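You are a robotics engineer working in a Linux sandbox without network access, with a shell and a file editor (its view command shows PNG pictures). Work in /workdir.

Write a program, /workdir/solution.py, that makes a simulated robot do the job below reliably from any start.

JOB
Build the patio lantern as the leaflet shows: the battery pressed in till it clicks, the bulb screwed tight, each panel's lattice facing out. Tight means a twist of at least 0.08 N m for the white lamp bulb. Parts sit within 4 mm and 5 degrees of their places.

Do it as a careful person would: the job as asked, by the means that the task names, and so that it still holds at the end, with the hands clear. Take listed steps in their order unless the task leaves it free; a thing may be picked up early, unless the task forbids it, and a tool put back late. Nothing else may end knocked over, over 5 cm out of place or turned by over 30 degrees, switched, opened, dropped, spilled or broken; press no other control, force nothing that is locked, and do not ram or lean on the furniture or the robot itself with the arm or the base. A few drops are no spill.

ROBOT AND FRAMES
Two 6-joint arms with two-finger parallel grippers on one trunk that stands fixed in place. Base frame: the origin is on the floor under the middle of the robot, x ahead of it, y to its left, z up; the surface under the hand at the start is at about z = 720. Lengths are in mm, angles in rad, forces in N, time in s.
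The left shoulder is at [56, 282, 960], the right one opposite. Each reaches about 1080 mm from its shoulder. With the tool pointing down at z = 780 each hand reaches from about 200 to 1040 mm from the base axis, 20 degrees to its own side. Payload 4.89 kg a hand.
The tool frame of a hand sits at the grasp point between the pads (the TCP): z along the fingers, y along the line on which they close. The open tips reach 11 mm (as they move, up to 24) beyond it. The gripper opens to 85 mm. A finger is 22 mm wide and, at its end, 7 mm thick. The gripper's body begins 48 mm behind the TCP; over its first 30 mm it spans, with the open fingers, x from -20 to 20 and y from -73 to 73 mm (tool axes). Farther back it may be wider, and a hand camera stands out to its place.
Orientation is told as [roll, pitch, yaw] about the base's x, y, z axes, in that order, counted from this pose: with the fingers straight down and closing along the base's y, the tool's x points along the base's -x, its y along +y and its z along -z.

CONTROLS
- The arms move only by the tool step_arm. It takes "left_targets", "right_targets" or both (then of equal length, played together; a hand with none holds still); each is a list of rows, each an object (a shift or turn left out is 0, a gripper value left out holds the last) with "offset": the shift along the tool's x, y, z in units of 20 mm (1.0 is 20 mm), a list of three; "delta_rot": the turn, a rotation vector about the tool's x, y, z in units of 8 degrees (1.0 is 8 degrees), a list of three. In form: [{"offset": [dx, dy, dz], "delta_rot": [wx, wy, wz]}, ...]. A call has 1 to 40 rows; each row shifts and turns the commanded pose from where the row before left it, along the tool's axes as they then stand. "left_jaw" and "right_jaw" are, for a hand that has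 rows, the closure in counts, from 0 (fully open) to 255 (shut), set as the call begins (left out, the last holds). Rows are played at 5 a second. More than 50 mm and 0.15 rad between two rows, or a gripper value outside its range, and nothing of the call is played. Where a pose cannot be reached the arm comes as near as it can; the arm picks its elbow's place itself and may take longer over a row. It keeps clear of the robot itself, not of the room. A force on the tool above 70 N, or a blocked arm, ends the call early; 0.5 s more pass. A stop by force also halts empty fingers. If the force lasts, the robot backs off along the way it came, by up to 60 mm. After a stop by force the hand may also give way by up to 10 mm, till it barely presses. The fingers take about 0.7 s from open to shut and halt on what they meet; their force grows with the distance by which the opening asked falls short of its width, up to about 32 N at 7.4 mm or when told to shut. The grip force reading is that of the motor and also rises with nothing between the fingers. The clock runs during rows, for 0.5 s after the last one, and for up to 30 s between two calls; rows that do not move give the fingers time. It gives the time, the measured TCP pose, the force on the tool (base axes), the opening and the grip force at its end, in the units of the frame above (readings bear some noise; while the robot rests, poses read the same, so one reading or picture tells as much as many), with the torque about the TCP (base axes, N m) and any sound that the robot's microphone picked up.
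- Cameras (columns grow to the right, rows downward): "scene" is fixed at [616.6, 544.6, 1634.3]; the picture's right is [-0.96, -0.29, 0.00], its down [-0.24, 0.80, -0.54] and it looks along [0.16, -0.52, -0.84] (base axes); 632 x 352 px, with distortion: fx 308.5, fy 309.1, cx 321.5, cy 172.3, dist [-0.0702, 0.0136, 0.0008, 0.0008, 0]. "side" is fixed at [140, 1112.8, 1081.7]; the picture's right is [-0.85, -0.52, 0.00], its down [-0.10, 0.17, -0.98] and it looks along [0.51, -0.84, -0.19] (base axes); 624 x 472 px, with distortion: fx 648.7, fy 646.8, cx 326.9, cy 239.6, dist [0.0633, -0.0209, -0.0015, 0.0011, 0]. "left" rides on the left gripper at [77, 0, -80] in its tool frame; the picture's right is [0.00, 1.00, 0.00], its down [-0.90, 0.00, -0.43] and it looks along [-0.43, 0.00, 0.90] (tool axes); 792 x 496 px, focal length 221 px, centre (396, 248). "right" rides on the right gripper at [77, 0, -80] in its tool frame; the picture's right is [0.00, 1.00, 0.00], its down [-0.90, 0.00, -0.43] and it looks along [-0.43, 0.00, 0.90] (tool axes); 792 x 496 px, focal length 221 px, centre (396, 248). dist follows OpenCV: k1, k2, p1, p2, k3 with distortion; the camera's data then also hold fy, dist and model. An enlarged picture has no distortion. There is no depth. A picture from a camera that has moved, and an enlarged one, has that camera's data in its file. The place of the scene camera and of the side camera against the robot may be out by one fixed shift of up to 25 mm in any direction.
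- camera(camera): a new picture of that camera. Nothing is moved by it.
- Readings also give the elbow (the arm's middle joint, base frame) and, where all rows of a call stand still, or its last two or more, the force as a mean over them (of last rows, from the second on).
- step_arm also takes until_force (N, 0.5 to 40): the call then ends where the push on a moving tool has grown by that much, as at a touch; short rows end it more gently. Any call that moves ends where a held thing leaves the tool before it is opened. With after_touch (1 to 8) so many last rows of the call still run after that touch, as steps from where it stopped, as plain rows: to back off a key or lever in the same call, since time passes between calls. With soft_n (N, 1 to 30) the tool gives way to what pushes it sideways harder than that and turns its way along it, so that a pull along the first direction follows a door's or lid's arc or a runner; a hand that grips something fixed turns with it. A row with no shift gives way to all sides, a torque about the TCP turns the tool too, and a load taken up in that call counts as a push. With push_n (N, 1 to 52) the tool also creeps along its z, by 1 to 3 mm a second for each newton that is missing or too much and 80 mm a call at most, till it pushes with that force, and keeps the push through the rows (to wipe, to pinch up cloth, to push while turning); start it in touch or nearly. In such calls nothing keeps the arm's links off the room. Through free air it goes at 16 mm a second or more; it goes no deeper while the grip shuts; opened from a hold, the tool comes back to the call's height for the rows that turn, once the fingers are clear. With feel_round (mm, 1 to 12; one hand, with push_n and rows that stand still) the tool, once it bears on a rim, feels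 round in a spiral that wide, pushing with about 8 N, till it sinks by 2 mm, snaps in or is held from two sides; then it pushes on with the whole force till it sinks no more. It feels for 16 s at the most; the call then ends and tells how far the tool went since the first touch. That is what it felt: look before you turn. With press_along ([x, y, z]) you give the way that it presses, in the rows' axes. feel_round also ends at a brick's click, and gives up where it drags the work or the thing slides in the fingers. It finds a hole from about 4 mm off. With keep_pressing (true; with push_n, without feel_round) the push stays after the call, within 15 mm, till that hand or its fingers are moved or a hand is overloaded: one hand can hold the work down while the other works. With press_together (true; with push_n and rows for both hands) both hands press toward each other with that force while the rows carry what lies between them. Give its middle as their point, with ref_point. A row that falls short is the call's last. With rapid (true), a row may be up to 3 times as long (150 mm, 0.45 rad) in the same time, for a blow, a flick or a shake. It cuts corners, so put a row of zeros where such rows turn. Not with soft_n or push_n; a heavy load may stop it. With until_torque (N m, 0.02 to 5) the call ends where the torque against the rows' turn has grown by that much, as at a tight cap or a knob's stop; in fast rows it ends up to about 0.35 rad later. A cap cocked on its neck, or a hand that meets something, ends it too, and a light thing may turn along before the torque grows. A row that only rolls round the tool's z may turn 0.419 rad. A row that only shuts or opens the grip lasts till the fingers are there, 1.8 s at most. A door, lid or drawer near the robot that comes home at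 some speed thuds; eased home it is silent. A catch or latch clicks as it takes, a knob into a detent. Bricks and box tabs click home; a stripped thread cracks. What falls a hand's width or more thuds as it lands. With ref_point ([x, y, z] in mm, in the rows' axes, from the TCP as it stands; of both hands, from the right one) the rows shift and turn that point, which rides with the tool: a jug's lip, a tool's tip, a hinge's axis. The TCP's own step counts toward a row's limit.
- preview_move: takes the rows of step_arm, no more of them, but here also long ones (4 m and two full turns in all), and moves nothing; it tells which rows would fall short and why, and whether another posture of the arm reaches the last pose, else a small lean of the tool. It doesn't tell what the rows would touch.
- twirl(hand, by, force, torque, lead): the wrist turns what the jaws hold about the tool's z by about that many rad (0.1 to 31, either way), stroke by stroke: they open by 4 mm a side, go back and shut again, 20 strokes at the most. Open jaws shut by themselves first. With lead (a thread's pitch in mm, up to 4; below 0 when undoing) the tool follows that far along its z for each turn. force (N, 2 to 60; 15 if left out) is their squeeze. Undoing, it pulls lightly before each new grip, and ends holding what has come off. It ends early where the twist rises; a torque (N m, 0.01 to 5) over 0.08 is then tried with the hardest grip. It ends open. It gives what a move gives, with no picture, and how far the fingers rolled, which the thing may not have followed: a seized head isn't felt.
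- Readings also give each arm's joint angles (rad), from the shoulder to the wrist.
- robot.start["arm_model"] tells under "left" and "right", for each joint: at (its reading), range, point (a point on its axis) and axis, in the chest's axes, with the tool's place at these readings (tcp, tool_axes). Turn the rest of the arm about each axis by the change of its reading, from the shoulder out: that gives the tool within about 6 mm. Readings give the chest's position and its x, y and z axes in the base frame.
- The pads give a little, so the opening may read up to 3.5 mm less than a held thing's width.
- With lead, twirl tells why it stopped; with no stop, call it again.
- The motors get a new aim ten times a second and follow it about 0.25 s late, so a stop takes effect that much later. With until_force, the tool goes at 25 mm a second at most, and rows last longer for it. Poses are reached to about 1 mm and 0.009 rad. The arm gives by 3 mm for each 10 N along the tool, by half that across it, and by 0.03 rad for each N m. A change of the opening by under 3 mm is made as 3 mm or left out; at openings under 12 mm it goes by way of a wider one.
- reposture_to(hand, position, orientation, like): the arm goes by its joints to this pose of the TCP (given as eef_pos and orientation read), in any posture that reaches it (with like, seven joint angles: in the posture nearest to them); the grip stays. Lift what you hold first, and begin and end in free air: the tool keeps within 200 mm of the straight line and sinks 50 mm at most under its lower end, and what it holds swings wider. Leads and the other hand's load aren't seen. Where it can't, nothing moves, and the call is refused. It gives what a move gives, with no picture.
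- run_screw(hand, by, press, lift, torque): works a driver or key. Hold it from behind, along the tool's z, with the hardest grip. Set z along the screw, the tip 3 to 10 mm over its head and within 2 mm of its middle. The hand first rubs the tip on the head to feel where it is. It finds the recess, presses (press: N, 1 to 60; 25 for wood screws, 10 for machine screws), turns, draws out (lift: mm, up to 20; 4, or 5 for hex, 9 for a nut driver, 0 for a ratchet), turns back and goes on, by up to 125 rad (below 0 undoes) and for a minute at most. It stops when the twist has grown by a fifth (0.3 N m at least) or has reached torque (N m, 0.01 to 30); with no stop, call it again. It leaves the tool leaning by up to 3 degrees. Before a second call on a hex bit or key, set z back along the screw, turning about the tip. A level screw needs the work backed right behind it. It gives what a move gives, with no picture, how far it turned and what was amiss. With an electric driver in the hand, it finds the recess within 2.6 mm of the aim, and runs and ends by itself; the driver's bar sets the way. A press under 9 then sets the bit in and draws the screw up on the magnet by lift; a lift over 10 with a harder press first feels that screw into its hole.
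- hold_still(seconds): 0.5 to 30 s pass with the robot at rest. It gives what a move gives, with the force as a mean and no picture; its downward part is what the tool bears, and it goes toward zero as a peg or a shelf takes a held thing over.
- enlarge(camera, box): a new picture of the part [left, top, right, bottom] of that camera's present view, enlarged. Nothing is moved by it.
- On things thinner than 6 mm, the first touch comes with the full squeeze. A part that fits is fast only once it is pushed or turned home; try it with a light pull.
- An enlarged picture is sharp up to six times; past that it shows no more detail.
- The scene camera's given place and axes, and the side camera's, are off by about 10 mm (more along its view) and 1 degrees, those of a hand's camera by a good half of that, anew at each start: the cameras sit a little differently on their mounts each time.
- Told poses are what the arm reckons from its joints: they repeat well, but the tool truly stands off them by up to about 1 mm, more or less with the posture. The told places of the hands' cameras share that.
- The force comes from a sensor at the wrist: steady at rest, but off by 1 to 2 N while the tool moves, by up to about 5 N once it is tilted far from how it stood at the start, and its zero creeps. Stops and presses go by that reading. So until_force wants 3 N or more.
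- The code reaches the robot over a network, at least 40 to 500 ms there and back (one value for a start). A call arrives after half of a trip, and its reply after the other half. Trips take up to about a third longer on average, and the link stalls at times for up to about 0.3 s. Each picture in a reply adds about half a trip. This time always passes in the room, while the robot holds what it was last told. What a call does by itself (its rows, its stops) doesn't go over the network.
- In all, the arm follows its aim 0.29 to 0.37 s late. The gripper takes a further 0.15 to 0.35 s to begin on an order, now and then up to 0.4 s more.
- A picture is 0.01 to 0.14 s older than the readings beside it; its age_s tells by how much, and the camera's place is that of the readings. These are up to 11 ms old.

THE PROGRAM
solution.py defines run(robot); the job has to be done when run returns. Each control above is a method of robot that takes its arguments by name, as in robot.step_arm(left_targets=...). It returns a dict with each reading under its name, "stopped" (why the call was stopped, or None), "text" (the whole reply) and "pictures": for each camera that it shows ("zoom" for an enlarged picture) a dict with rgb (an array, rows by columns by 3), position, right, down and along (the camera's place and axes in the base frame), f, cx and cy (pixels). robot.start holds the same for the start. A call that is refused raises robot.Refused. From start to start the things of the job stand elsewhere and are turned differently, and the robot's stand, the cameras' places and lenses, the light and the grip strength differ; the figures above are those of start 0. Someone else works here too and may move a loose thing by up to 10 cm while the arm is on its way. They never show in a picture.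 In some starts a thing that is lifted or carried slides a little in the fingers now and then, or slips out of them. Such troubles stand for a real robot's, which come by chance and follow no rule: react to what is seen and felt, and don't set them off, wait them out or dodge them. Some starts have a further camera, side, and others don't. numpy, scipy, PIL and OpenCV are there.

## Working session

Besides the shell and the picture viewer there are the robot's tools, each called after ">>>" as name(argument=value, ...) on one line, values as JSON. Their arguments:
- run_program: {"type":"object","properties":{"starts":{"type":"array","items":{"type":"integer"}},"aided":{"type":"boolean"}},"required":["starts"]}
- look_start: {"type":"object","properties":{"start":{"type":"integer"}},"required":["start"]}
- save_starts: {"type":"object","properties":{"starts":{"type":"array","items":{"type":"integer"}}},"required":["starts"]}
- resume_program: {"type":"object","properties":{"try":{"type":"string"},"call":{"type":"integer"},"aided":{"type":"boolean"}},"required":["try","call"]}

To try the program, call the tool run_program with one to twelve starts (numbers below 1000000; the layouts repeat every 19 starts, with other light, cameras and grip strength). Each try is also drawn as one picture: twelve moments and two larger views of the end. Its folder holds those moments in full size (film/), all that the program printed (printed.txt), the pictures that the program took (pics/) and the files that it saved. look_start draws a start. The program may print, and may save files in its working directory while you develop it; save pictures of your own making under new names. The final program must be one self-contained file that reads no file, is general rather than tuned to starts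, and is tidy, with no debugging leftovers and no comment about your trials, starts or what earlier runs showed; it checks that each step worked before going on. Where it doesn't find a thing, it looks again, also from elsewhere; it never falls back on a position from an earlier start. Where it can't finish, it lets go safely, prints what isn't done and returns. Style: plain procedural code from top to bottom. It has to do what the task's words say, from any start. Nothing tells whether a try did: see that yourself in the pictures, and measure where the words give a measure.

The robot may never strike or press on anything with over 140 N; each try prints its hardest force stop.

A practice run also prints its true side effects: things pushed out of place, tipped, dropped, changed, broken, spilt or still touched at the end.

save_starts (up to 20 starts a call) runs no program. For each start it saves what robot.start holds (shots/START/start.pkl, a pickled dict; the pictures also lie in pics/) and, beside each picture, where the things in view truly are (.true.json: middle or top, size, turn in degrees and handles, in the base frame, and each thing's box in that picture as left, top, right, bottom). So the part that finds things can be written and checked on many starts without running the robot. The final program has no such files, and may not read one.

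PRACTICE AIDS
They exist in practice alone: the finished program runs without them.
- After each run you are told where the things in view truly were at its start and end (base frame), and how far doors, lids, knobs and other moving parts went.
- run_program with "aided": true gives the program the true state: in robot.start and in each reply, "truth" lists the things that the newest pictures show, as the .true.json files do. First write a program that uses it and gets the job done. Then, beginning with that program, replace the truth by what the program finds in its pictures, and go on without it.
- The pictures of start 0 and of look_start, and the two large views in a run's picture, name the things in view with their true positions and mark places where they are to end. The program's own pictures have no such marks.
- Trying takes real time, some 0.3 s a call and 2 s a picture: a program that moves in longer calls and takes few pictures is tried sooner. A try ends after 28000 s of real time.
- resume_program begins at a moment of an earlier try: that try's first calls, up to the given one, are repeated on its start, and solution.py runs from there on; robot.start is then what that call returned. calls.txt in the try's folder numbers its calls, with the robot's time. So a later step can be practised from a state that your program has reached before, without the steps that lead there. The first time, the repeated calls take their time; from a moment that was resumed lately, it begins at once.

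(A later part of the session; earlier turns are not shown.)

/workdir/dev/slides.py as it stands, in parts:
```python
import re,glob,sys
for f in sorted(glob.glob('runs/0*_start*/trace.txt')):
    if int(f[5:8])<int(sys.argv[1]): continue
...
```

```bash
cd /workdir && cat src/p3_vision.py
```

```text
# ---------------------------------------------------------------- the edges that things show

def edge(a, b):
    """Points along a straight edge, each followed by the edge's direction."""
    a, b = np.array(a, float), np.array(b, float)
    count = max(2, int(round(norm(b - a) ** 0.7 / 1.8)))
    along = (np.arange(count)[:, None] + 0.75) / (count + 0.5)
    return np.c_[a + (b - a) * along, np.tile((b - a) / norm(b - a), (count, 1))]


def corners_of(half_x, half_y, z, x=0.0, y=0.0):
    return [(x + i * half_x, y + j * half_y, z) for i, j in ((1, 1), (-1, 1), (-1, -1), (1, -1))]


def loop(corners):
    return np.vstack([edge(a, b) for a, b in zip(corners, corners[1:] + corners[:1])])


def struts(lower, upper):
    return np.vstack([edge(a, b) for a, b in zip(lower, upper)])


def block(half_x, half_y, bottom, top):
    lower, upper = corners_of(half_x, half_y, bottom), corners_of(half_x, half_y, top)
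    return np.vstack([loop(lower), loop(upper), struts(lower, upper)])


def circle(radius, z, y=0.0, count=20):
    cos, sin = np.cos(np.arange(count) * 2 * np.pi / count), np.sin(np.arange(count) * 2 * np.pi / count)
    return np.c_[radius * cos, y + radius * sin, np.full(count, z), -sin, cos, np.zeros(count)]


def carried(pose, edges):
    return np.c_[placed(pose, edges[:, :3]), edges[:, 3:] @ pose[:3, :3].T]


def post_end(z):
    """The outline of a post's end, with a groove in each side."""
    side = [((10, -10, z), (10, -2.8, z)), ((10, 2.8, z), (10, 10, z)), ((6, -2.8, z), (6, 2.8, z))]
    return np.vstack([carried(frame(z=turn), edge(a, b)) for turn in QUARTERS for a, b in side])


EDGES = {
    'base': np.vstack([loop(corners_of(78, 78, 30)), loop(corners_of(32.3, 13.3, 30, 0, -32)), circle(20, 36, 12)]
                      + [loop(corners_of(12.3, 12.3, 30, x, y)) for x in (-58, 58) for y in (-58, 58)]),
    'battery': block(29.7, 10.6, 0.3, 35.7),
    'post': np.vstack([post_end(0), post_end(156), struts(corners_of(10, 10, 0), corners_of(10, 10, 156))]),
    'panel': block(51.5, 2.15, 0, 139),
    'roof': np.vstack([loop(corners_of(82.7, 82.7, 16)), block(11.7, 11.7, 31.5, 55.8)]),
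    'post holder': np.vstack([loop(corners_of(34.6, 125, z)) for z in (0, 35)]
                             + [loop(corners_of(11, 11, 35, 0, slot[1, 3])) for slot in SLOTS['post']]),
    'panel holder': np.vstack([loop(corners_of(66.2, 120.4, z)) for z in (0, 26.4)]
                              + [loop(corners_of(55, 3.2, 26.4, 0, slot[1, 3])) for slot in SLOTS['panel']]),
    'leaflet': loop([(0, 210, 2), (0, -210, 2), (0, -210, 306), (0, 210, 306)]),
}


def bulb_edges(eye):
    """The bulb's contour as seen from a point in its own frame."""
    facing = frame(z=np.degrees(np.arctan2(eye[1], eye[0])))
    distance = max(np.hypot(eye[0], eye[1]), 1e-6)
    sides = []
    for radius, bottom, top in ((17, 0, 14), (18, 14, 56)):
        if distance > radius:
            x, y = radius ** 2 / distance, radius * np.sqrt(1 - (radius / distance) ** 2)
            sides += [edge((x, side * y, bottom), (x, side * y, top)) for side in (1, -1)]
    foot = circle(17, 0, count=24)
    foot = foot[(foot[:, 0] * distance > 17 ** 2) | (eye[2] < 0)]
    away = np.hypot(distance, eye[2] - 56)
    towards = frame((0, 0, 56), y=np.degrees(np.arctan2(distance, eye[2] - 56)))
    dome = carried(towards, circle(18 * np.sqrt(1 - (18 / away) ** 2), 18 ** 2 / away, count=32))
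    return carried(facing, np.vstack(sides + [foot, dome[dome[:, 2] >= 56]]))


def edges_of(thing, eye):
    return carried(thing.pose, bulb_edges(placed(inv(thing.pose), eye[None])[0]) if thing.kind == 'bulb' else EDGES[thing.kind])


def hand_boxes(opening):
    """The gripper as boxes in the tool's frame, for what it hides."""
    tip, half = tip_reach(opening), opening / 2
    boxes = [((0, 0, -64), (20, 30 + half / 2, 18)), ((0, 0, -190), (36, 40, 105))]
    for side in (1, -1):
        boxes += [((0, side * (half + 4), tip - 19), (12, 4.5, 20)), ((0, side * (half + 14), tip - 44), (15, 14, 26))]
    return boxes


def unhidden(cell, view, points, skip=None):
    """Which points a view shows past the things and the hands."""
    solids = [(thing.pose, SOLIDS[thing.kind]) for thing in cell.things if thing.on != 'lost' and thing is not skip]
    return free_run(solids + view.hands, points, view.pose[:3, 3]) == 1


def edges_seen(cell, view, thing):
    """The edges of a thing, and of what stands in it, that a view should show."""
    eye = view.pose[:3, 3]
    parts = []
    for part in [thing] + riders(cell, thing):
        edges = edges_of(part, eye)
        parts.append(edges[unhidden(cell, view, edges[:, :3], part if part.kind == 'bulb' else None)])
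    edges = np.vstack(parts)
    rays = edges[:, :3] - eye
    crossing = norm(np.cross(rays, edges[:, 3:]), axis=1) > 0.08 * norm(rays, axis=1)
    return edges[crossing & in_picture(view, edges[:, :3])]


# ---------------------------------------------------------------- pictures

WIDTH, HEIGHT, FOCAL = 792, 496, 221.1


def pixels(view, points):
    local = (points - view.pose[:3, 3]) @ view.pose[:3, :3]
    return view.centre + view.focal * local[..., :2] / np.maximum(local[..., 2:], 1e-3)


def values_at(view, image, points):
    column, row = np.clip(pixels(view, points), 0, np.array(image.shape[1::-1]) - 1).astype(int).T
    return image[row, column]


def in_picture(view, points):
    return values_at(view, view.usable, points) > 0


def sample(image, at):
    at = (at - 0.5).astype(np.float32)
    return cv2.remap(image, at[..., 0], at[..., 1], cv2.INTER_LINEAR)


def view_from(cell, hand, picture):
    pose = np.eye(4)
    pose[:3, :3] = Rotation.from_matrix(np.array([picture['right'], picture['down'], picture['along']]).T).as_matrix()
    pose[:3, 3] = picture['position']
    rgb = cv2.GaussianBlur(np.asarray(picture['rgb'], np.float32), (0, 0), 0.8)
    hands = [(tool_pose(cell, either), hand_boxes(opening_of(cell, either))) for either in SIDE]
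    usable = np.pad(np.ones(np.subtract(rgb.shape[:2], 10), np.uint8), 5)
    return SimpleNamespace(hand=hand, hands=hands, rgb=rgb, usable=usable, pose=pose @ cell.mount_error[hand],
                           focal=picture['f'], centre=np.array([picture['cx'], picture['cy']]), fields={})


def unexplained(cell, view, sought):
    """A view without the other things' edges, and without the patterned ones among them."""
    usable = view.usable.copy()
    for thing in besides(cell, sought):
        if thing.kind in ('leaflet', 'panel', 'post'):
            points = placed(thing.pose, outline(thing.kind))
            cv2.fillConvexPoly(usable, cv2.convexHull(np.int32(np.clip(pixels(view, points), -5000, 5000))), 0)
        points = edges_seen(cell, view, thing)[:, :3]
        for at, depth in zip(pixels(view, points), (points - view.pose[:3, 3]) @ view.pose[:3, 2]):
            cv2.circle(usable, (int(at[0]), int(at[1])), int(4 * view.focal / max(depth, 50)) + 1, 0, -1)
    return SimpleNamespace(**{**vars(view), 'usable': usable, 'fields': {}})


def picture_of(cell, hand, points, margin=15):
    """A hand's picture, enlarged to just hold these points and so many mm round them."""
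    pose = tool_pose(cell, hand) @ MOUNT @ cell.mount_error[hand]
    whole = np.array([WIDTH, HEIGHT])
    camera = SimpleNamespace(pose=pose, focal=FOCAL, centre=whole / 2)
    spread = margin * np.vstack([np.eye(3), -np.eye(3)])
    at = np.clip(pixels(camera, (points[:, None] + spread).reshape(-1, 3)), 0, whole)
    size = whole * np.clip((np.ptp(at, axis=0) / whole).max(), 1 / 6, 1)
    corner = np.clip((at.min(0) + at.max(0) - size) / 2, 0, whole - size)
    box = [int(value) for value in np.r_[corner, corner + size]]
    return view_from(cell, hand, cell.robot.enlarge(camera=hand, box=box)['pictures']['zoom'])


def edge_field(view, blur):
    """For each pixel, how plainly an edge runs within so many pixels, as the cosine and sine of its doubled angle."""
    if blur not in view.fields:
        light = view.rgb.mean(2, keepdims=True) + 25
        gx, gy = [cv2.Sobel(view.rgb, cv2.CV_32F, *order, scale=1 / 8) / light for order in ((1, 0), (0, 1))]
        doubled = np.dstack([(gy * gy - gx * gx).sum(2), -2 * (gx * gy).sum(2)])
        doubled *= view.usable[..., None] / (norm(doubled, axis=2, keepdims=True) + 0.05 ** 2)
        field = max(1.5, blur) * (cv2.GaussianBlur(doubled, (0, 0), blur) - 0.7 * cv2.GaussianBlur(doubled, (0, 0), 2.5 * blur))
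        view.fields[blur] = field / np.hypot(1, norm(field, axis=2, keepdims=True))
    return view.fields[blur]


# ---------------------------------------------------------------- fitting things to pictures

def scores(view, edges, poses, blur):
    """How well edges lie on the picture's when carried by each of these poses; blur is in mm."""
    total = np.zeros(len(poses), np.float32)
    if len(edges):
        depth = norm(placed(poses[::len(poses) // 50 + 1], edges[:, :3]).mean((0, 1)) - view.pose[:3, 3])
        field = edge_field(view, max(1.0, round(2 * blur * view.focal / depth) / 2))
        points, directions = np.float32(np.c_[edges[:, :3], np.ones(len(edges))].T), np.float32(edges[:, 3:].T)
        for first in range(0, len(poses), 1000):
            rows = np.float32(np.swapaxes(inv(view.pose)[:3] @ poses[first:first + 1000], 0, 1))
            (x, y, z), (dx, dy, dz) = rows @ points, rows[..., :3] @ directions
            x, y = x / np.maximum(z, 1), y / np.maximum(z, 1)
            dx, dy = dx - x * dz, dy - y * dz
            u, v = [float(view.focal) * value + (float(centre) - 0.5) for value, centre in zip((x, y), view.centre)]
            found = cv2.remap(field, u, v, cv2.INTER_LINEAR)
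            along = (found[..., 0] * (dx * dx - dy * dy) + found[..., 1] * 2 * dx * dy) / (dx * dx + dy * dy + 1e-6)
            total[first:first + 1000] = along.sum(1)
    return total


def combined(turns, shifts):
    """Each of some poses followed by each of some shifts."""
    return shifted(np.repeat(turns, len(shifts), 0), np.tile(shifts, (len(turns), 1)))


def best_move(cell, views, thing, pivot, turns, shifts, blur=1.3):
    """Of some turns about a pivot and some shifts, the pair that brings a thing best onto the pictures."""
    moves = combined(pivot @ np.array(turns) @ inv(pivot), shifts)
    total = sum(scores(view, edges_seen(cell, view, thing), moves, blur) for view in views)
    return moves[np.argmax(total - 0.1 * np.tile(norm(shifts, axis=1), len(turns)))]


def nudge(cell, views, thing, *search):
    relocate(cell, thing, best_move(cell, views, thing, *search) @ thing.pose)


def match_edges(view, edges, reach):
    """For each edge point: the direction across it, how far that way the picture's edge lies, and mm per pixel."""
    points = edges[:, :3]
    across = np.cross(points - view.pose[:3, 3], edges[:, 3:])
    across /= norm(across, axis=1, keepdims=True)
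    at = pixels(view, points)
    along = pixels(view, points + edges[:, 3:]) - at
    along /= norm(along, axis=1, keepdims=True)
    normal = np.c_[-along[:, 1], along[:, 0]]
    scale = 1 / (((pixels(view, points + across) - at) * normal).sum(1) + 1e-9)
    offsets = steps(16, 0.5)
    line_at = at[:, None] + offsets[:, None] * normal[:, None]
    profile = np.mean([sample(view.rgb, line_at + k * along[:, None]) for k in (-3, -1.5, 0, 1.5, 3)], 0)
    slope = norm(profile[:, 2:] - profile[:, :-2], axis=2)
    before, here, after = slope[:, :-2], slope[:, 1:-1], slope[:, 2:]
    contrast = here / (profile[:, 2:-2].mean(2) + 25)
    nearness = offsets[2:-2] / np.maximum(reach / abs(scale), 2)[:, None]
    merit = np.sqrt(contrast) * np.exp(-1.5 * nearness ** 2)
    merit *= (here > before) & (here >= after) & (contrast > 0.03) & (abs(nearness) < 1.3)
    best = np.arange(len(points)), merit.argmax(1)
    between = 0.25 * (before[best] - after[best]) / np.minimum(before[best] - 2 * here[best] + after[best], -1e-6)
    return across, np.where(merit[best] > 0, (offsets[2:-2][best[1]] + between) * scale, np.nan), abs(scale)


def refine(cell, views, movers):
    """Fits poses to the pictures' edges. A mover is a thing, a pivot, and its doubt in mm and degrees about that.

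    All views but the first may give a little, as the two arms do not quite agree on where they are.
    """
    views = views[:1] + [SimpleNamespace(**vars(view)) for view in views[1:]]
    things = [mover[0] for mover in movers]
    movers = movers + [(view, view.pose, (1, 1, 1, 0.2, 0.2, 0.1)) for view in views[1:]]
    doubt = np.concatenate([np.r_[spread[:3], np.radians(spread[3:])] for _, _, spread in movers])
    moved = np.zeros(len(doubt))
    for reach in (2.5, 2.0, 1.5, 1.0, 0.8):
        slopes, misses = [np.zeros((0, len(doubt)))], [np.zeros(0)]
        for view in views:
            for thing in things:
                edges = edges_seen(cell, view, thing)
                if len(edges):
                    across, miss, scale = match_edges(view, edges, reach)
                    blocks = [((mover is thing) - (mover is view)) * np.c_[
                        across @ pivot[:3, :3], np.cross(edges[:, :3] - pivot[:3, 3], across) @ pivot[:3, :3]]
                        for mover, pivot, _ in movers]
                    noise, found = 0.2 + 0.6 * scale, np.isfinite(miss)
                    slopes.append((np.hstack(blocks) * doubt / noise[:, None])[found])
                    misses.append((miss / noise)[found])
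        slopes, misses, step = np.vstack(slopes), np.concatenate(misses), np.zeros(len(doubt))
        for _ in range(6):
            weights = 0.3 / (1 + ((misses - slopes @ step) / reach) ** 2) ** 2
            step = np.linalg.solve((slopes.T * weights) @ slopes + np.eye(len(doubt)), (slopes.T * weights) @ misses - moved)
        moved += step
        for (mover, pivot, _), change in zip(movers, (step * doubt).reshape(-1, 6)):
            relocate(cell, mover, pivot @ screw(change) @ inv(pivot) @ mover.pose)
    return [agreement(cell, views, thing) for thing in things]


def edges_met(cell, views, thing):
    """How many of a thing's edge points the pictures show where they should be, and out of how many."""
    hits = count = 0
    for view in views:
        edges = edges_seen(cell, view, thing)
        if len(edges):
            _, miss, scale = match_edges(view, edges, 0.8)
            hits, count = hits + np.sum(abs(miss) < 0.4 + 0.8 * scale), count + len(edges)
    return hits, count


def agreement(cell, views, thing):
    hits, count = edges_met(cell, views, thing)
    return hits / max(count, 25)
```

```bash
cd /workdir && ls runs | tail -30 && grep -H 'Setback' runs/025_start*/printed.txt runs/026_start*/printed.txt | sed 's/runs\///' | head -60
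```

```text
023_start48
023_start49
023_start50
023_start51
023_start52
023_start53
023_start54
023_start55
024_start56
024_start57
024_start58
024_start59
024_start60
024_start61
025_start62
025_start63
025_start64
025_start65
025_start66
025_start67
025_start68
025_start69
025_start70
025_start71
025_start72
025_start73
026_start63
026_start65
026_start70
026_start71
```

```bash
cd /workdir && cat dev/log.py && cat dev/short.py
```

```text
# ======== dev: logging wrapper
import pickle, traceback
np.set_printoptions(precision=1,suppress=True,linewidth=170)
NAMES={'base':'lantern base','battery':'green battery pack','bulb':'white lamp bulb','post':'grooved post','panel':'lattice panel','roof':'lantern roof','post holder':'post holder','panel holder':'panel holder','leaflet':'leaflet'}
HALF={'base':23.5,'battery':18,'bulb':37,'post':78,'panel':69.5,'roof':28,'post holder':17,'panel holder':14}
_LOG=[]; _TXT=open('trace.txt','w'); _CELL=[None]
def _say(*a): print(*a,file=_TXT,flush=True)
class _Spy:
    def __init__(s,r): s.r=r; s.start=r.start; s.Refused=r.Refused; s.n=0
    def __getattr__(s,name):
        f=getattr(s.r,name)
        def g(**kw):
            r=f(**kw); s.n+=1; _keep(r)
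            import inspect
            st='/'.join([x.function for x in inspect.stack(0)[1:12][::-1] if x.function not in('play','g','<lambda>','run','<module>','_run','_run_module_as_main','_run_code','install_next','follow')][-3:])
            ex=[l for l in r['text'].split('\n') if l and not l.startswith(('left_','right_','chest','time_s','left joints','right joints','truth'))]
            if 'time_s' in r and name not in('camera','enlarge'):
                h=kw.get('hand') or ('left' if 'left_targets' in kw else 'right')
                opts={k:v for k,v in kw.items() if 'targets' not in k}
                e=''
                c=_CELL[0]
                if c and r.get('truth'):
                    th=held_by(c,h)
                    if th:
                        T=frame(r[h+'_eef_pos'],*np.degrees(r[h+'_orientation']))@frame(y=180); P=T@inv(th.grip); m=(P@[0,0,HALF[th.kind],1])[:3]
                        tt=sorted([t for t in r['truth'] if t['name']==NAMES[th.kind]],key=lambda t:norm(t['centre']-m))
                        if tt: e=f"HELD {th.kind} d={T[:3,:3].T@(tt[0]['centre']-m)} tilt={tt[0]['tilt']}/{np.degrees(np.arccos(min(P[2,2],1))):.0f}"
                _say(s.n,f"t={r['time_s']:.0f}",h[0],st,len(kw.get(h+'_targets',[])),opts or '',np.array(r[h+'_eef_pos']),'F',np.array(r[h+'_force']),'o',r[h+'_opening'],e,ex or '')
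            else: _say(s.n,st,name,kw)
            return r
        return g
_add=add_thing
def add_thing(cell,*a,**k):
    _add(cell,*a,**k); cell.things[-1].number=len(cell.things)-1
_run=run; _take=take_reading
def take_reading(cell,reply):
    _CELL[0]=cell; return _take(cell,reply)
_route=route; _NR=[0]
def _state(cell):
    import copy
    return copy.deepcopy(SimpleNamespace(**{k:({a:b for a,b in v.items() if a not in('pictures','arm_model','text')} if k=='reading' else v) for k,v in vars(cell).items() if k!='robot'}))
def route(cell,*a,**k):
    r=_route(cell,*a,**k)
    if r is None and _NR[0]<6 and len(a)<=5 and not k:
        _NR[0]+=1; pickle.dump((_state(cell),a),open(f'route{_NR[0]}.pkl','wb'))
    return r
_print=print
def print(*a,**k):
    if not str(a[0]).startswith('Setback'): _print(*a,**k)
    if 'file' not in k: _print('>>>',*a,file=_TXT,flush=True)
def run(robot):
    try: _run(_Spy(robot))
    except Exception as e: _say(traceback.format_exc()); _print('CRASH',repr(e)[:100],traceback.extract_tb(e.__traceback__)[-1].name)
    finally:
        if _LOG: pickle.dump(_LOG,open('log.pkl','wb'))

# perception logging: every picture with the state before it
_TRUTH={}; _SHOTS=[]
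def _keep(r):
    for t in r.get('truth',[]):
        _TRUTH.setdefault(t['name'],[]); L=_TRUTH[t['name']]
        if t['name'] in ('grooved post','lattice panel'): L[:]=[x for x in L if norm(np.subtract(x['centre'],t['centre']))>12][-8:]+[t]
        else: L[:]=[t]
def _err(thing):
    L=_TRUTH.get(NAMES[thing.kind])
    if not L: return 'no truth'
    m=(thing.pose@[0,0,HALF.get(thing.kind,0),1])[:3]
    t=min(L,key=lambda t:norm(t['centre']-m)); c=np.array(t['centre'],float)
    if thing.kind=='leaflet': m=m+96*thing.pose[:3,0]*[1,1,0]/norm(thing.pose[:2,0])+[0,0,133]
    if t['tilt']>60: e=(np.degrees(np.arctan2(thing.pose[1,2],thing.pose[0,2]))-t['yaw']-(-90 if thing.kind=='battery' else 90)+180)%360-180
    else:
        per={'base':360,'panel':360,'bulb':1e-9,'battery':180}.get(thing.kind,90); e=(heading(thing.pose)-t['yaw']+per/2)%per-per/2
    return f"d={m-c} yaw={e:.1f} tilt={np.degrees(np.arccos(min(thing.pose[2,2],1))):.1f}/{t['tilt']}"
def report(cell):
    for h in SIDE: _say(h,'mount',cell.mount_error[h][:3,3],np.round(np.degrees(Rotation.from_matrix(cell.mount_error[h][:3,:3]).as_rotvec()),2).tolist())
    for t in cell.things:
        if t.on is None or t.on=='lost': _say(' ',t.kind,t.on or _err(t))
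        else: _say(' ',t.kind,_err(t))
if 'view_from' in globals():
    _view_from=view_from
    def view_from(cell,hand,picture):
        v=_view_from(cell,hand,picture); v.n=cell.robot.n
        pickle.dump((_state(cell),hand,picture,dict(_TRUTH)),open(f'v{v.n:04d}.pkl','wb'))
        return v
    _refine=refine
    def refine(cell,views,movers):
        r=_refine(cell,views,movers)
        import inspect
        if not {'search','look_round'}&{x.function for x in inspect.stack(0)[1:8]}:
            for m,a in zip(movers,r): _say('      fit',[v.n for v in views],m[0].kind,f'{a:.2f}',_err(m[0]))
        return r
    _rwr=right_way_round
    def right_way_round(cell,view,thing):
        a=_rwr(cell,view,thing); _say('      cand',view.n,thing.kind,f'{a:.2f}',_err(thing)); return a
    _survey=survey
    def survey(cell):
        lost=any(t.on=='lost' for t in cell.things); _survey(cell)
        if lost: report(cell)
    _lv=lattice_vote
    def lattice_vote(cell,view,panel):
        r=_lv(cell,view,panel); _say('      vote',view.n,panel.number,r); return r
    _sm=solve_mount
    def solve_mount(*a):
        r=_sm(*a); _say('      mount',r[0][:3,3],np.round(np.degrees(Rotation.from_matrix(r[0][:3,:3]).as_rotvec()),2).tolist(),f'worst {r[2]:.2f}'); return r

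    _bp=between_posts
    def between_posts(cell,pose):
        r=_bp(cell,pose); a,b=[top_of(p) for p in posts_beside(cell,pose)]; th=held_by(cell,cell.hand)
        _say('      grooves span',f'{norm(a-b):.1f}','aim',(inv(pose)@r)[:3,3],'off',(inv(r)@th.pose)[:3,3]); return r
    _pa=parts_amiss
    def parts_amiss(cell,views):
        r=_pa(cell,views); th=held_by(cell,cell.hand)
        if th and th.kind=='panel':
            a,b=[top_of(p) for p in posts_beside(cell,th.pose)]; _say('      span',f'{norm(a-b):.1f}','z',f'{th.pose[2,3]:.0f}','amiss',[p.kind for p in r])
        return r
    _mt=map_table
    def map_table(cell):
        _mt(cell); E=cell.table; E=E[np.argsort(np.arctan2(E[:,1],E[:,0]))]
        _say('      table',np.array([np.linalg.solve(np.array([a[:2],b[:2]]),-np.array([a[2],b[2]])) for a,b in zip(E,np.roll(E,1,0))]).round().tolist())
    _lr=look_round
    def look_round(cell,thing):
        import time; t=time.process_time(); _lr(cell,thing); _say('      look_round',thing.kind,thing.on,thing.pose[:3,3],thing.pose[:3,2]*10,_err(thing),f'cpu {time.process_time()-t:.0f}')
    _hl=hangs_loose
    def hangs_loose(cell,hand,thing):
        r=_hl(cell,hand,thing)
        if r: _say('>>> LOOSE',thing.kind,round(overhang(thing)-thing.first_overhang))
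        return r
    _sb=stand_back
    def stand_back(*a):
        r=_sb(*a); _say('>>> STOOD BACK',r); return r

# ======== dev: stop after the battery
_undone=undone
def undone(cell):
    r=_undone(cell); return r if 'battery' in r else []
_wp=well_placed
```

```bash
cd /workdir && grep -H '>>>' runs/025_start*/trace.txt runs/026_start*/trace.txt | sed 's/runs\///;s/\/trace.txt//' | cut -c1-110
```

```text
025_start62:>>> The lantern is built.
025_start63:>>> Setback: the battery slipped out of the fingers.
025_start63:>>> Setback: the battery slipped out of the fingers.
025_start63:>>> Setback: the battery slipped out of the fingers.
025_start63:>>> Setback: the battery slipped out of the fingers.
025_start63:>>> Setback: the battery slipped out of the fingers.
025_start63:>>> Setback: the battery slipped out of the fingers.
025_start63:>>> Setback: the battery slipped out of the fingers.
025_start63:>>> The lantern is built.
025_start64:>>> Setback: the roof slipped out of the fingers.
025_start64:>>> The lantern is built.
025_start65:>>> Setback: the battery slipped out of the fingers.
025_start65:>>> Setback: the battery does not keep still.
025_start65:>>> Setback: the battery does not keep still.
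025_start65:>>> Setback: the battery does not keep still.
025_start65:>>> Setback: the battery does not keep still.
025_start65:>>> Setback: the battery does not keep still.
025_start65:>>> Setback: the battery is not where it was.
025_start65:>>> Setback: the battery cannot be seen anywhere.
025_start65:>>> Setback: the battery does not keep still.
025_start65:>>> Setback: the battery cannot be seen anywhere.
025_start65:>>> Setback: the battery cannot be seen anywhere.
025_start65:>>> Setback: the battery cannot be seen anywhere.
025_start65:>>> Not fitted: battery, bulb, post, post, post, post, panel, panel, panel, panel, roof.
025_start66:>>> The lantern is built.
025_start67:>>> Setback: the fingers missed the base.
025_start67:>>> The lantern is built.
025_start68:>>> The lantern is built.
025_start69:>>> Setback: the bulb is not where it was.
025_start69:>>> The lantern is built.
025_start70:>>> Setback: the battery slipped out of the fingers.
025_start70:>>> Setback: the battery is not where it was.
025_start70:>>> The lantern is built.
025_start71:>>> Setback: the battery slipped out of the fingers.
025_start71:>>> The lantern is built.
025_start72:>>> The lantern is built.
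025_start73:>>> Setback: the bulb is not where it was.
025_start73:>>> Setback: the battery slipped out of the fingers.
025_start73:>>> Setback: the battery slipped out of the fingers.
025_start73:>>> LOOSE post 18
025_start73:>>> STOOD BACK True
025_start73:>>> The lantern is built.
026_start63:>>> The lantern is built.
026_start65:>>> The lantern is built.
026_start70:>>> Setback: the battery slipped out of the fingers.
026_start70:>>> Setback: the battery is not where it was.
026_start70:>>> Setback: the battery is not where it was.
026_start70:>>> Setback: the battery does not keep still.
026_start70:>>> Setback: the battery does not keep still.
026_start70:>>> Setback: the battery does not keep still.
026_start70:>>> Setback: the battery is not where it was.
026_start70:>>> Setback: the battery is not where it was.
026_start70:>>> Setback: the battery is not where it was.
026_start70:>>> Setback: the battery is not where it was.
026_start70:>>> Setback: the battery is not where it was.
026_start70:>>> Setback: the battery does not keep still.
026_start70:>>> Not fitted: battery, bulb, post, post, post, post, panel, panel, panel, panel, roof.
026_start71:>>> The lantern is built.
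```

```bash
cd /workdir && grep -v 'cand\|enlarge\|fit \[' runs/025_start63/trace.txt | grep -B4 'slipped' | cut -c1-250 | head -60
```

```text
63 t=175 l take_hold/close_on/set_jaws 2 {'left_jaw': 255} [641.  474.8 744.6] F [-0.8  2.   1.8] o 60.2  
64 t=177 l pick_up/go/glide 6  [640.5 474.8 794.6] F [-0.8  2.3  0.1] o 60.2 HELD battery d=[ 1.3 -0.  -0.8] tilt=90/90 
65 t=179 l set_down/carry/travel 5  [640.5 475.  962.7] F [-0.6  2.2  0.3] o 60.2 HELD battery d=[ 1.5  0.1 -0.8] tilt=90/90 
66 t=184 l set_down/carry/travel 28  [620.2 429.6 957.1] F [1.1 2.6 1. ] o 8.0 HELD battery d=[-211.5   79.    90.6] tilt=90/8 ['heard: thud', 'stopped in row 26 (left hand): the held thing left the tool; the commanded pose is now the measured one']
>>> Setback: the battery slipped out of the fingers.
--
84 t=229 l take_hold/close_on/set_jaws 2 {'left_jaw': 255} [584.  526.2 744.9] F [0.  0.7 0.9] o 60.8  
85 t=231 l pick_up/go/glide 6  [583.9 526.2 794.8] F [-0.2  0.6 -0.4] o 60.8 HELD battery d=[ 1.6  0.4 -1. ] tilt=90/89 
86 t=233 l set_down/carry/travel 5  [583.8 526.8 962.5] F [-0.1  1.  -0.6] o 60.8 HELD battery d=[ 1.7 -0.8 -1.5] tilt=90/89 
87 t=240 l set_down/carry/travel 32  [652.6 546.3 961.9] F [1.6 2.3 0.4] o 49.6 HELD battery d=[-205.7   95.8   63.5] tilt=47/0 ['heard: thud', 'stopped in row 32 (left hand): the held thing left the tool; the commanded pose is now the measured one']
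>>> Setback: the battery slipped out of the fingers.
--
120 t=336 l reach_for/go/glide 2  [641.4 539.8 798.6] F [ 0.3 -0.1  0.3] o 46.4  
121 t=338 l pick_up/take_hold/glide 8 {'until_force': 8} [641.5 540.  763.9] F [-0.2  0.   0.6] o 46.4  
122 t=340 l take_hold/close_on/set_jaws 2 {'left_jaw': 255} [641.6 540.  763.9] F [-0.1  0.3  0.3] o 22.1  
123 t=341 l pick_up/go/glide 7  [641.4 539.8 813.5] F [ 0.2  0.3 -0.4] o 0.0 HELD battery d=[-22.7 -15.4  56.4] tilt=90/0 ['stopped in row 7 (left hand): the held thing left the tool; the commanded pose is now the measured one']
>>> Setback: the battery slipped out of the fingers.
--
189 t=523 l pick_up/take_hold/glide 8 {'until_force': 8} [641.9 540.4 763.7] F [ 0.  -0.1  0.5] o 46.4  
190 t=524 l take_hold/close_on/set_jaws 2 {'left_jaw': 255} [641.8 540.4 763.8] F [0.6 0.1 0.5] o 22.1  
191 t=527 l pick_up/go/glide 7  [641.1 540.3 813.1] F [ 0.2  0.2 -1.3] o 22.1 HELD battery d=[0.5 0.1 0.2] tilt=0/0 
194 t=529 l insert/carry/travel 5  [640.8 540.1 970.1] F [0.1 0.5 0. ] o 0.0 HELD battery d=[  0.7 188.  206.5] tilt=114/0 ['heard: thud', 'stopped in row 5 (left hand): the held thing left the tool; the commanded pose is now the measured one']
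>>> Setback: the battery slipped out of the fingers.
--
212 t=571 l take_hold/close_on/set_jaws 2 {'left_jaw': 255} [817.1 642.1 744. ] F [ 1.1 -0.3 -0.2] o 60.2  
213 t=573 l pick_up/go/glide 6  [817.3 642.3 793.7] F [ 1.1 -0.8 -2.2] o 60.2 HELD battery d=[ 1.5  0.2 -1.9] tilt=90/89 
214 t=574 l set_down/carry/travel 5  [817.2 642.2 962. ] F [ 1.4 -0.2 -1.8] o 60.2 HELD battery d=[ 1.5  0.2 -1.5] tilt=90/89 
215 t=578 l set_down/carry/travel 18  [688.8 568.4 918.9] F [0.9 2.5 0.3] o 49.3 HELD battery d=[-112.3  -10.9  134.7] tilt=90/17 ['heard: thud', 'stopped in row 14 (left hand): the held thing left the tool; the commanded pose is now the measured one
>>> Setback: the battery slipped out of the fingers.
--
231 t=622 l pick_up/take_hold/glide 7 {'until_force': 8} [667.9 551.2 744.7] F [ 2.2 -1.3 -0.8] o 83.2  
232 t=624 l take_hold/close_on/set_jaws 2 {'left_jaw': 255} [667.8 551.2 744.8] F [ 2.3 -1.7 -0.9] o 60.2  
233 t=626 l pick_up/go/glide 6  [668.1 551.2 794.9] F [ 2.1 -1.7 -2.4] o 60.2 HELD battery d=[ 1.4 -0.8 -0.8] tilt=90/90 
234 t=628 l set_down/carry/travel 5  [667.9 551.3 963. ] F [ 2.5 -1.8 -1.8] o 49.3 HELD battery d=[104.1  -0.5 181.3] tilt=90/90 ['heard: thud', 'stopped in row 5 (left hand): the held thing left the tool; the commanded pose is now the measured one']
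>>> Setback: the battery slipped out of the fingers.
--
279 t=763 l pick_up/go/glide 6  [667.4 552.6 794.3] F [ 2.6 -1.7 -2.8] o 60.2 HELD battery d=[1.  1.1 0. ] tilt=90/90 
280 t=764 l set_down/carry/travel 5  [666.9 552.5 962.6] F [ 2.6 -1.7 -2.9] o 60.2 HELD battery d=[ 1.1  1.1 -0.8] tilt=90/90 
281 t=772 l set_down/carry/travel 33  [651.2 547.9 961. ] F [2.3 2.9 0.1] o 60.2 HELD battery d=[ 0.7  0.7 -0.1] tilt=0/0 
282 t=776 l set_down/carry/travel 7 {'until_force': 15} [651.1 547.9 857.6] F [1.6 2.6 1.2] o 31.4 HELD battery d=[-96.1   3.5  53.5] tilt=0/0 ['heard: thud', 'stopped in row 3 (left hand): the held thing left the tool; the commanded pose is now the 
>>> Setback: the battery slipped out of the fingers.
```

```bash
cd /workdir && cat dev/slides.py; python3 dev/slides.py 19 | cut -c1-170 | tail -90
```

```text
import re,glob,sys
for f in sorted(glob.glob('runs/0*_start*/trace.txt')):
    if int(f[5:8])<int(sys.argv[1]): continue
    prev=None
    for l in open(f):
        if 'close_on' in l: prev=(0,0,0); z0=float(re.search(r'\[\s*(-?[\d.]+)\s+(-?[\d.]+)\s+([\d.]+)\s*\] F',l)[3])
        m=re.search(r'HELD (\w+) d=\[\s*(-?[\d.]+)\s+(-?[\d.]+)\s+(-?[\d.]+)\s*\] tilt=(\d+)/(\d+)',l)
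        if m:
            d=tuple(float(m[i]) for i in (2,3,4)); o=float(re.search(r' o ([\d.]+)',l)[1])
            if prev is not None and max(abs(a)-abs(b) for a,b in zip(d,prev))>3.5 and o>2:
                z=float(re.search(r'\[\s*(-?[\d.]+)\s+(-?[\d.]+)\s+([\d.]+)\s*\] F',l)[3])
                print(f[5:].split('/')[0],l.split()[0],l.split()[3],m[1],'from',prev,'to',d,'tilt',m[5],m[6],'rise',round(z-z0),'o',o)
            prev=d
020_start23 575 lower_in/go/glide panel from (1.9, 2.3, 0.7) to (2.1, 1.3, 4.9) tilt 0 0 rise 168 o 4.3
020_start7 314 insert/carry/travel panel from (1.2, 0.9, -0.2) to (-32.7, -44.1, 169.5) tilt 0 0 rise 192 o 12.7
020_start7 341 insert/line_up/glide panel from (-0.3, 0.1, -1.6) to (2.5, -0.0, -5.6) tilt 0 0 rise 46 o 4.3
020_start7 413 insert/carry/travel panel from (1.3, -0.6, -0.1) to (1.7, -1.5, 152.7) tilt 4 0 rise 185 o 12.7
020_start7 463 pick_up/go/glide panel from (0, 0, 0) to (-9.5, 3.0, 1.9) tilt 2 0 rise 49 o 4.3
021_start27 274 pick_up/go/glide panel from (0, 0, 0) to (-5.8, 1.1, 22.0) tilt 0 1 rise 50 o 4.5
021_start27 429 insert/carry/travel panel from (0.5, 0.0, 0.4) to (0.6, -0.6, 5.0) tilt 0 0 rise 184 o 4.5
021_start28 117 place_base/drag_base/glide base from (0, 0, 0) to (-4.0, 0.6, 0.8) tilt 0 1 rise 0 o 39.2
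021_start28 494 insert/carry/travel panel from (0.9, 0.9, 0.7) to (0.8, -0.5, 5.3) tilt 0 0 rise 184 o 4.4
021_start28 510 run_down_grooves/steer/glide panel from (1.0, -0.8, 0.6) to (1.0, -1.7, 4.5) tilt 1 0 rise 32 o 4.4
021_start28 563 insert/carry/travel roof from (-0.7, -0.2, -0.1) to (-1.1, -0.5, 4.7) tilt 0 0 rise 191 o 24.0
021_start28 600 insert/carry/travel roof from (-1.3, -0.5, 0.1) to (-0.7, -0.3, 5.0) tilt 0 1 rise 190 o 24.0
021_start29 403 pick_up/go/glide panel from (0, 0, 0) to (0.7, -0.1, 5.9) tilt 1 0 rise 50 o 4.3
021_start35 370 insert/carry/travel panel from (0.3, 0.8, -0.3) to (0.5, 1.1, 5.2) tilt 0 0 rise 194 o 4.3
021_start35 371 insert/carry/travel panel from (0.5, 1.1, 5.2) to (0.2, 1.3, 12.2) tilt 0 0 rise 184 o 4.3
022_start38 117 insert/carry/travel battery from (0.6, -1.1, -0.0) to (0.3, -1.0, 4.0) tilt 0 0 rise 194 o 22.0
022_start38 424 pick_up/go/glide panel from (0, 0, 0) to (1.5, 1.0, 4.2) tilt 0 0 rise 51 o 4.3
022_start38 476 insert/carry/travel roof from (0.0, 1.0, 0.2) to (-0.3, 1.5, 6.3) tilt 0 0 rise 189 o 24.1
022_start43 330 pick_up/go/glide panel from (0, 0, 0) to (-0.4, 0.5, 25.9) tilt 0 0 rise 50 o 4.4
022_start43 425 insert/carry/travel panel from (0.2, 0.7, 1.0) to (-0.1, 0.2, 10.0) tilt 0 0 rise 184 o 4.4
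023_start44 197 pick_up/go/glide post from (0, 0, 0) to (3.8, 0.4, 18.9) tilt 0 0 rise 50 o 20.0
023_start44 330 pick_up/go/glide panel from (0, 0, 0) to (-0.3, 0.1, 25.5) tilt 0 0 rise 50 o 4.4
023_start44 439 insert/carry/travel roof from (-0.3, 0.4, -0.6) to (-0.2, 0.8, 6.5) tilt 1 0 rise 191 o 24.0
023_start45 327 pick_up/go/glide panel from (0, 0, 0) to (0.5, 0.4, 6.2) tilt 0 0 rise 50 o 4.3
023_start45 330 insert/carry/travel panel from (1.4, 0.1, 6.3) to (0.9, 0.7, 11.4) tilt 0 0 rise 183 o 4.3
023_start47 107 place_base/drag_base/glide base from (0, 0, 0) to (-3.9, 0.6, 1.5) tilt 0 0 rise 0 o 39.0
023_start47 410 insert/carry/travel panel from (-0.0, 0.7, 0.3) to (0.7, -0.6, 7.2) tilt 0 0 rise 183 o 4.5
023_start49 206 insert/carry/travel post from (-0.0, -0.6, -0.5) to (-0.3, -0.3, 5.2) tilt 1 1 rise 44 o 19.9
023_start50 66 set_down/carry/travel battery from (0.6, 0.8, -0.2) to (1.1, 0.9, 5.0) tilt 1 0 rise 196 o 59.8
023_start50 319 insert/carry/travel panel from (0.5, 0.8, -0.0) to (0.2, 0.7, 3.7) tilt 0 0 rise 184 o 4.4
024_start56 114 close_on/go/glide battery from (0, 0, 0) to (-0.2, -0.4, 11.7) tilt 0 0 rise 0 o 22.0
024_start56 158 close_on/go/glide bulb from (0, 0, 0) to (-0.9, -0.8, 14.0) tilt 0 0 rise 0 o 35.3
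024_start56 228 close_on/go/glide post from (0, 0, 0) to (1.6, 0.7, 20.3) tilt 0 0 rise 0 o 20.1
024_start56 286 close_on/go/glide post from (0, 0, 0) to (-0.9, 0.5, 25.6) tilt 0 0 rise 0 o 20.1
024_start56 328 close_on/go/glide panel from (0, 0, 0) to (-2.2, -0.8, 17.9) tilt 3 3 rise 0 o 4.3
024_start56 333 insert/carry/travel panel from (-2.2, -1.0, 18.0) to (-1.8, -0.0, 22.2) tilt 1 0 rise 189 o 4.3
024_start56 362 close_on/go/glide panel from (0, 0, 0) to (7.9, -0.8, 21.5) tilt 2 3 rise 0 o 4.3
024_start56 445 close_on/go/glide panel from (0, 0, 0) to (0.5, -0.2, 16.0) tilt 3 3 rise 0 o 4.3
024_start56 494 close_on/go/glide roof from (0, 0, 0) to (-0.2, -0.1, 14.9) tilt 0 0 rise 0 o 23.9
024_start57 250 close_on/go/glide post from (0, 0, 0) to (4.7, -0.1, 22.5) tilt 0 0 rise 0 o 20.1
024_start57 285 close_on/go/glide panel from (0, 0, 0) to (0.1, 0.1, 18.9) tilt 3 3 rise 0 o 4.4
024_start57 358 close_on/go/glide panel from (0, 0, 0) to (0.2, 0.1, 15.8) tilt 4 3 rise 0 o 4.4
024_start57 442 close_on/go/glide roof from (0, 0, 0) to (0.3, -0.4, 16.5) tilt 0 0 rise 0 o 24.0
024_start58 99 close_on/go/glide battery from (0, 0, 0) to (-1.1, -0.2, 10.4) tilt 0 1 rise 0 o 22.0
024_start58 153 close_on/go/glide bulb from (0, 0, 0) to (0.0, 0.4, 13.3) tilt 0 0 rise 0 o 35.5
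024_start58 196 close_on/go/glide post from (0, 0, 0) to (0.5, -0.2, 17.2) tilt 0 0 rise 0 o 19.9
024_start58 313 close_on/go/glide panel from (0, 0, 0) to (0.4, -0.1, 19.3) tilt 3 3 rise 0 o 4.4
024_start58 376 close_on/go/glide panel from (0, 0, 0) to (0.9, 0.7, 18.5) tilt 3 3 rise 0 o 4.4
024_start58 444 close_on/go/glide panel from (0, 0, 0) to (4.2, 0.8, 21.3) tilt 3 3 rise 0 o 4.4
024_start58 501 close_on/go/glide roof from (0, 0, 0) to (-0.2, -0.0, 17.6) tilt 0 0 rise 0 o 23.9
024_start59 64 pick_up/go/glide battery from (0, 0, 0) to (50.3, 18.8, 28.7) tilt 90 90 rise 50 o 49.1
024_start59 121 close_on/go/glide battery from (0, 0, 0) to (-0.6, 0.4, 9.6) tilt 0 0 rise 0 o 21.8
024_start59 220 close_on/go/glide post from (0, 0, 0) to (3.5, 0.1, 19.6) tilt 0 0 rise 0 o 19.9
024_start59 263 close_on/go/glide post from (0, 0, 0) to (-0.1, 0.5, 17.7) tilt 0 0 rise 0 o 19.9
024_start59 306 close_on/go/glide post from (0, 0, 0) to (4.2, -0.1, 23.1) tilt 0 0 rise 0 o 19.9
024_start59 348 close_on/go/glide post from (0, 0, 0) to (3.4, -0.4, 16.7) tilt 0 0 rise 0 o 19.9
024_start59 426 close_on/go/glide panel from (0, 0, 0) to (0.6, 1.0, 25.0) tilt 4 4 rise 0 o 4.3
024_start59 509 close_on/go/glide panel from (0, 0, 0) to (-0.1, -0.7, 15.5) tilt 3 3 rise 0 o 4.3
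024_start59 560 close_on/go/glide roof from (0, 0, 0) to (-0.5, -0.8, 13.4) tilt 0 0 rise 0 o 24.2
024_start60 194 close_on/go/glide post from (0, 0, 0) to (4.4, -0.1, 21.2) tilt 0 0 rise 0 o 20.0
024_start60 261 close_on/go/glide post from (0, 0, 0) to (0.1, 0.5, 18.2) tilt 0 0 rise 0 o 20.0
024_start60 331 close_on/go/glide panel from (0, 0, 0) to (-2.8, -0.2, 20.8) tilt 3 3 rise 0 o 4.3
024_start60 365 close_on/go/glide panel from (0, 0, 0) to (0.1, -0.1, 14.5) tilt 3 3 rise 0 o 4.3
024_start60 418 close_on/go/glide panel from (0, 0, 0) to (0.3, -0.6, 23.0) tilt 3 3 rise 0 o 4.3
024_start60 466 close_on/go/glide panel from (0, 0, 0) to (0.6, -1.0, 23.0) tilt 3 4 rise 0 o 4.3
024_start60 483 insert/carry/travel panel from (0.2, 0.0, -0.5) to (0.4, -0.5, 5.1) tilt 1 1 rise 196 o 4.3
024_start60 513 close_on/go/glide roof from (0, 0, 0) to (-0.0, -0.1, 13.8) tilt 0 0 rise 0 o 24.1
024_start61 211 close_on/go/glide post from (0, 0, 0) to (0.1, 0.3, 25.6) tilt 0 0 rise 0 o 20.0
024_start61 276 close_on/go/glide post from (0, 0, 0) to (0.4, 0.2, 18.6) tilt 0 0 rise 0 o 20.0
024_start61 362 close_on/go/glide panel from (0, 0, 0) to (1.1, 0.1, 20.7) tilt 3 3 rise 0 o 4.5
024_start61 432 close_on/go/glide panel from (0, 0, 0) to (0.5, 0.7, 20.3) tilt 4 3 rise 0 o 4.5
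024_start61 468 close_on/go/glide panel from (0, 0, 0) to (0.8, 0.4, 18.7) tilt 4 4 rise 0 o 4.5
024_start61 518 close_on/go/glide roof from (0, 0, 0) to (0.2, 1.1, 13.7) tilt 0 0 rise 0 o 24.0
025_start63 66 set_down/carry/travel battery from (1.5, 0.1, -0.8) to (-211.5, 79.0, 90.6) tilt 90 8 rise 212 o 8.0
025_start63 87 set_down/carry/travel battery from (1.7, -0.8, -1.5) to (-205.7, 95.8, 63.5) tilt 47 0 rise 217 o 49.6
025_start63 215 set_down/carry/travel battery from (1.5, 0.2, -1.5) to (-112.3, -10.9, 134.7) tilt 90 17 rise 175 o 49.3
025_start63 234 set_down/carry/travel battery from (1.4, -0.8, -0.8) to (104.1, -0.5, 181.3) tilt 90 90 rise 218 o 49.3
025_start63 282 set_down/carry/travel battery from (0.7, 0.7, -0.1) to (-96.1, 3.5, 53.5) tilt 0 0 rise 113 o 31.4
025_start63 497 insert/carry/travel panel from (0.6, 0.1, -0.9) to (0.4, -1.2, 5.9) tilt 1 0 rise 207 o 4.5
025_start63 597 insert/carry/travel panel from (0.4, 1.6, -0.9) to (0.1, 0.4, 9.7) tilt 0 0 rise 207 o 4.5
025_start65 82 set_down/carry/travel battery from (1.1, -1.0, 0.1) to (-269.1, 228.8, 843.7) tilt 124 47 rise 211 o 36.0
025_start66 469 insert/carry/travel roof from (0.9, -1.4, -0.1) to (0.3, -1.0, 4.2) tilt 0 0 rise 214 o 23.9
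025_start70 124 set_down/carry/travel battery from (1.0, -1.4, -1.2) to (82.8, 0.4, 156.6) tilt 90 90 rise 177 o 8.8
025_start70 178 insert/carry/travel battery from (-0.3, -1.1, 0.9) to (-0.1, -1.0, 8.2) tilt 0 0 rise 206 o 22.0
025_start70 493 insert/carry/travel roof from (-0.0, 0.6, -0.0) to (0.1, 0.1, 6.7) tilt 0 0 rise 214 o 23.9
025_start71 68 set_down/carry/travel battery from (-1.1, -0.2, -0.1) to (-9.7, -19.2, 195.5) tilt 90 90 rise 196 o 29.6
025_start73 127 set_down/carry/travel battery from (0.6, 1.3, -0.5) to (-0.7, 0.8, 97.1) tilt 90 90 rise 97 o 38.4
025_start73 350 pick_up/go/glide post from (0, 0, 0) to (6.5, 0.9, 17.3) tilt 3 0 rise 49 o 19.8
026_start70 107 set_down/carry/travel battery from (0.2, -0.6, -0.2) to (0.4, -0.2, 3.9) tilt 90 90 rise 193 o 60.1
026_start70 130 set_down/carry/travel battery from (1.6, -0.4, -1.1) to (-417.1, 23.5, 937.6) tilt 90 28 rise 184 o 6.0
```

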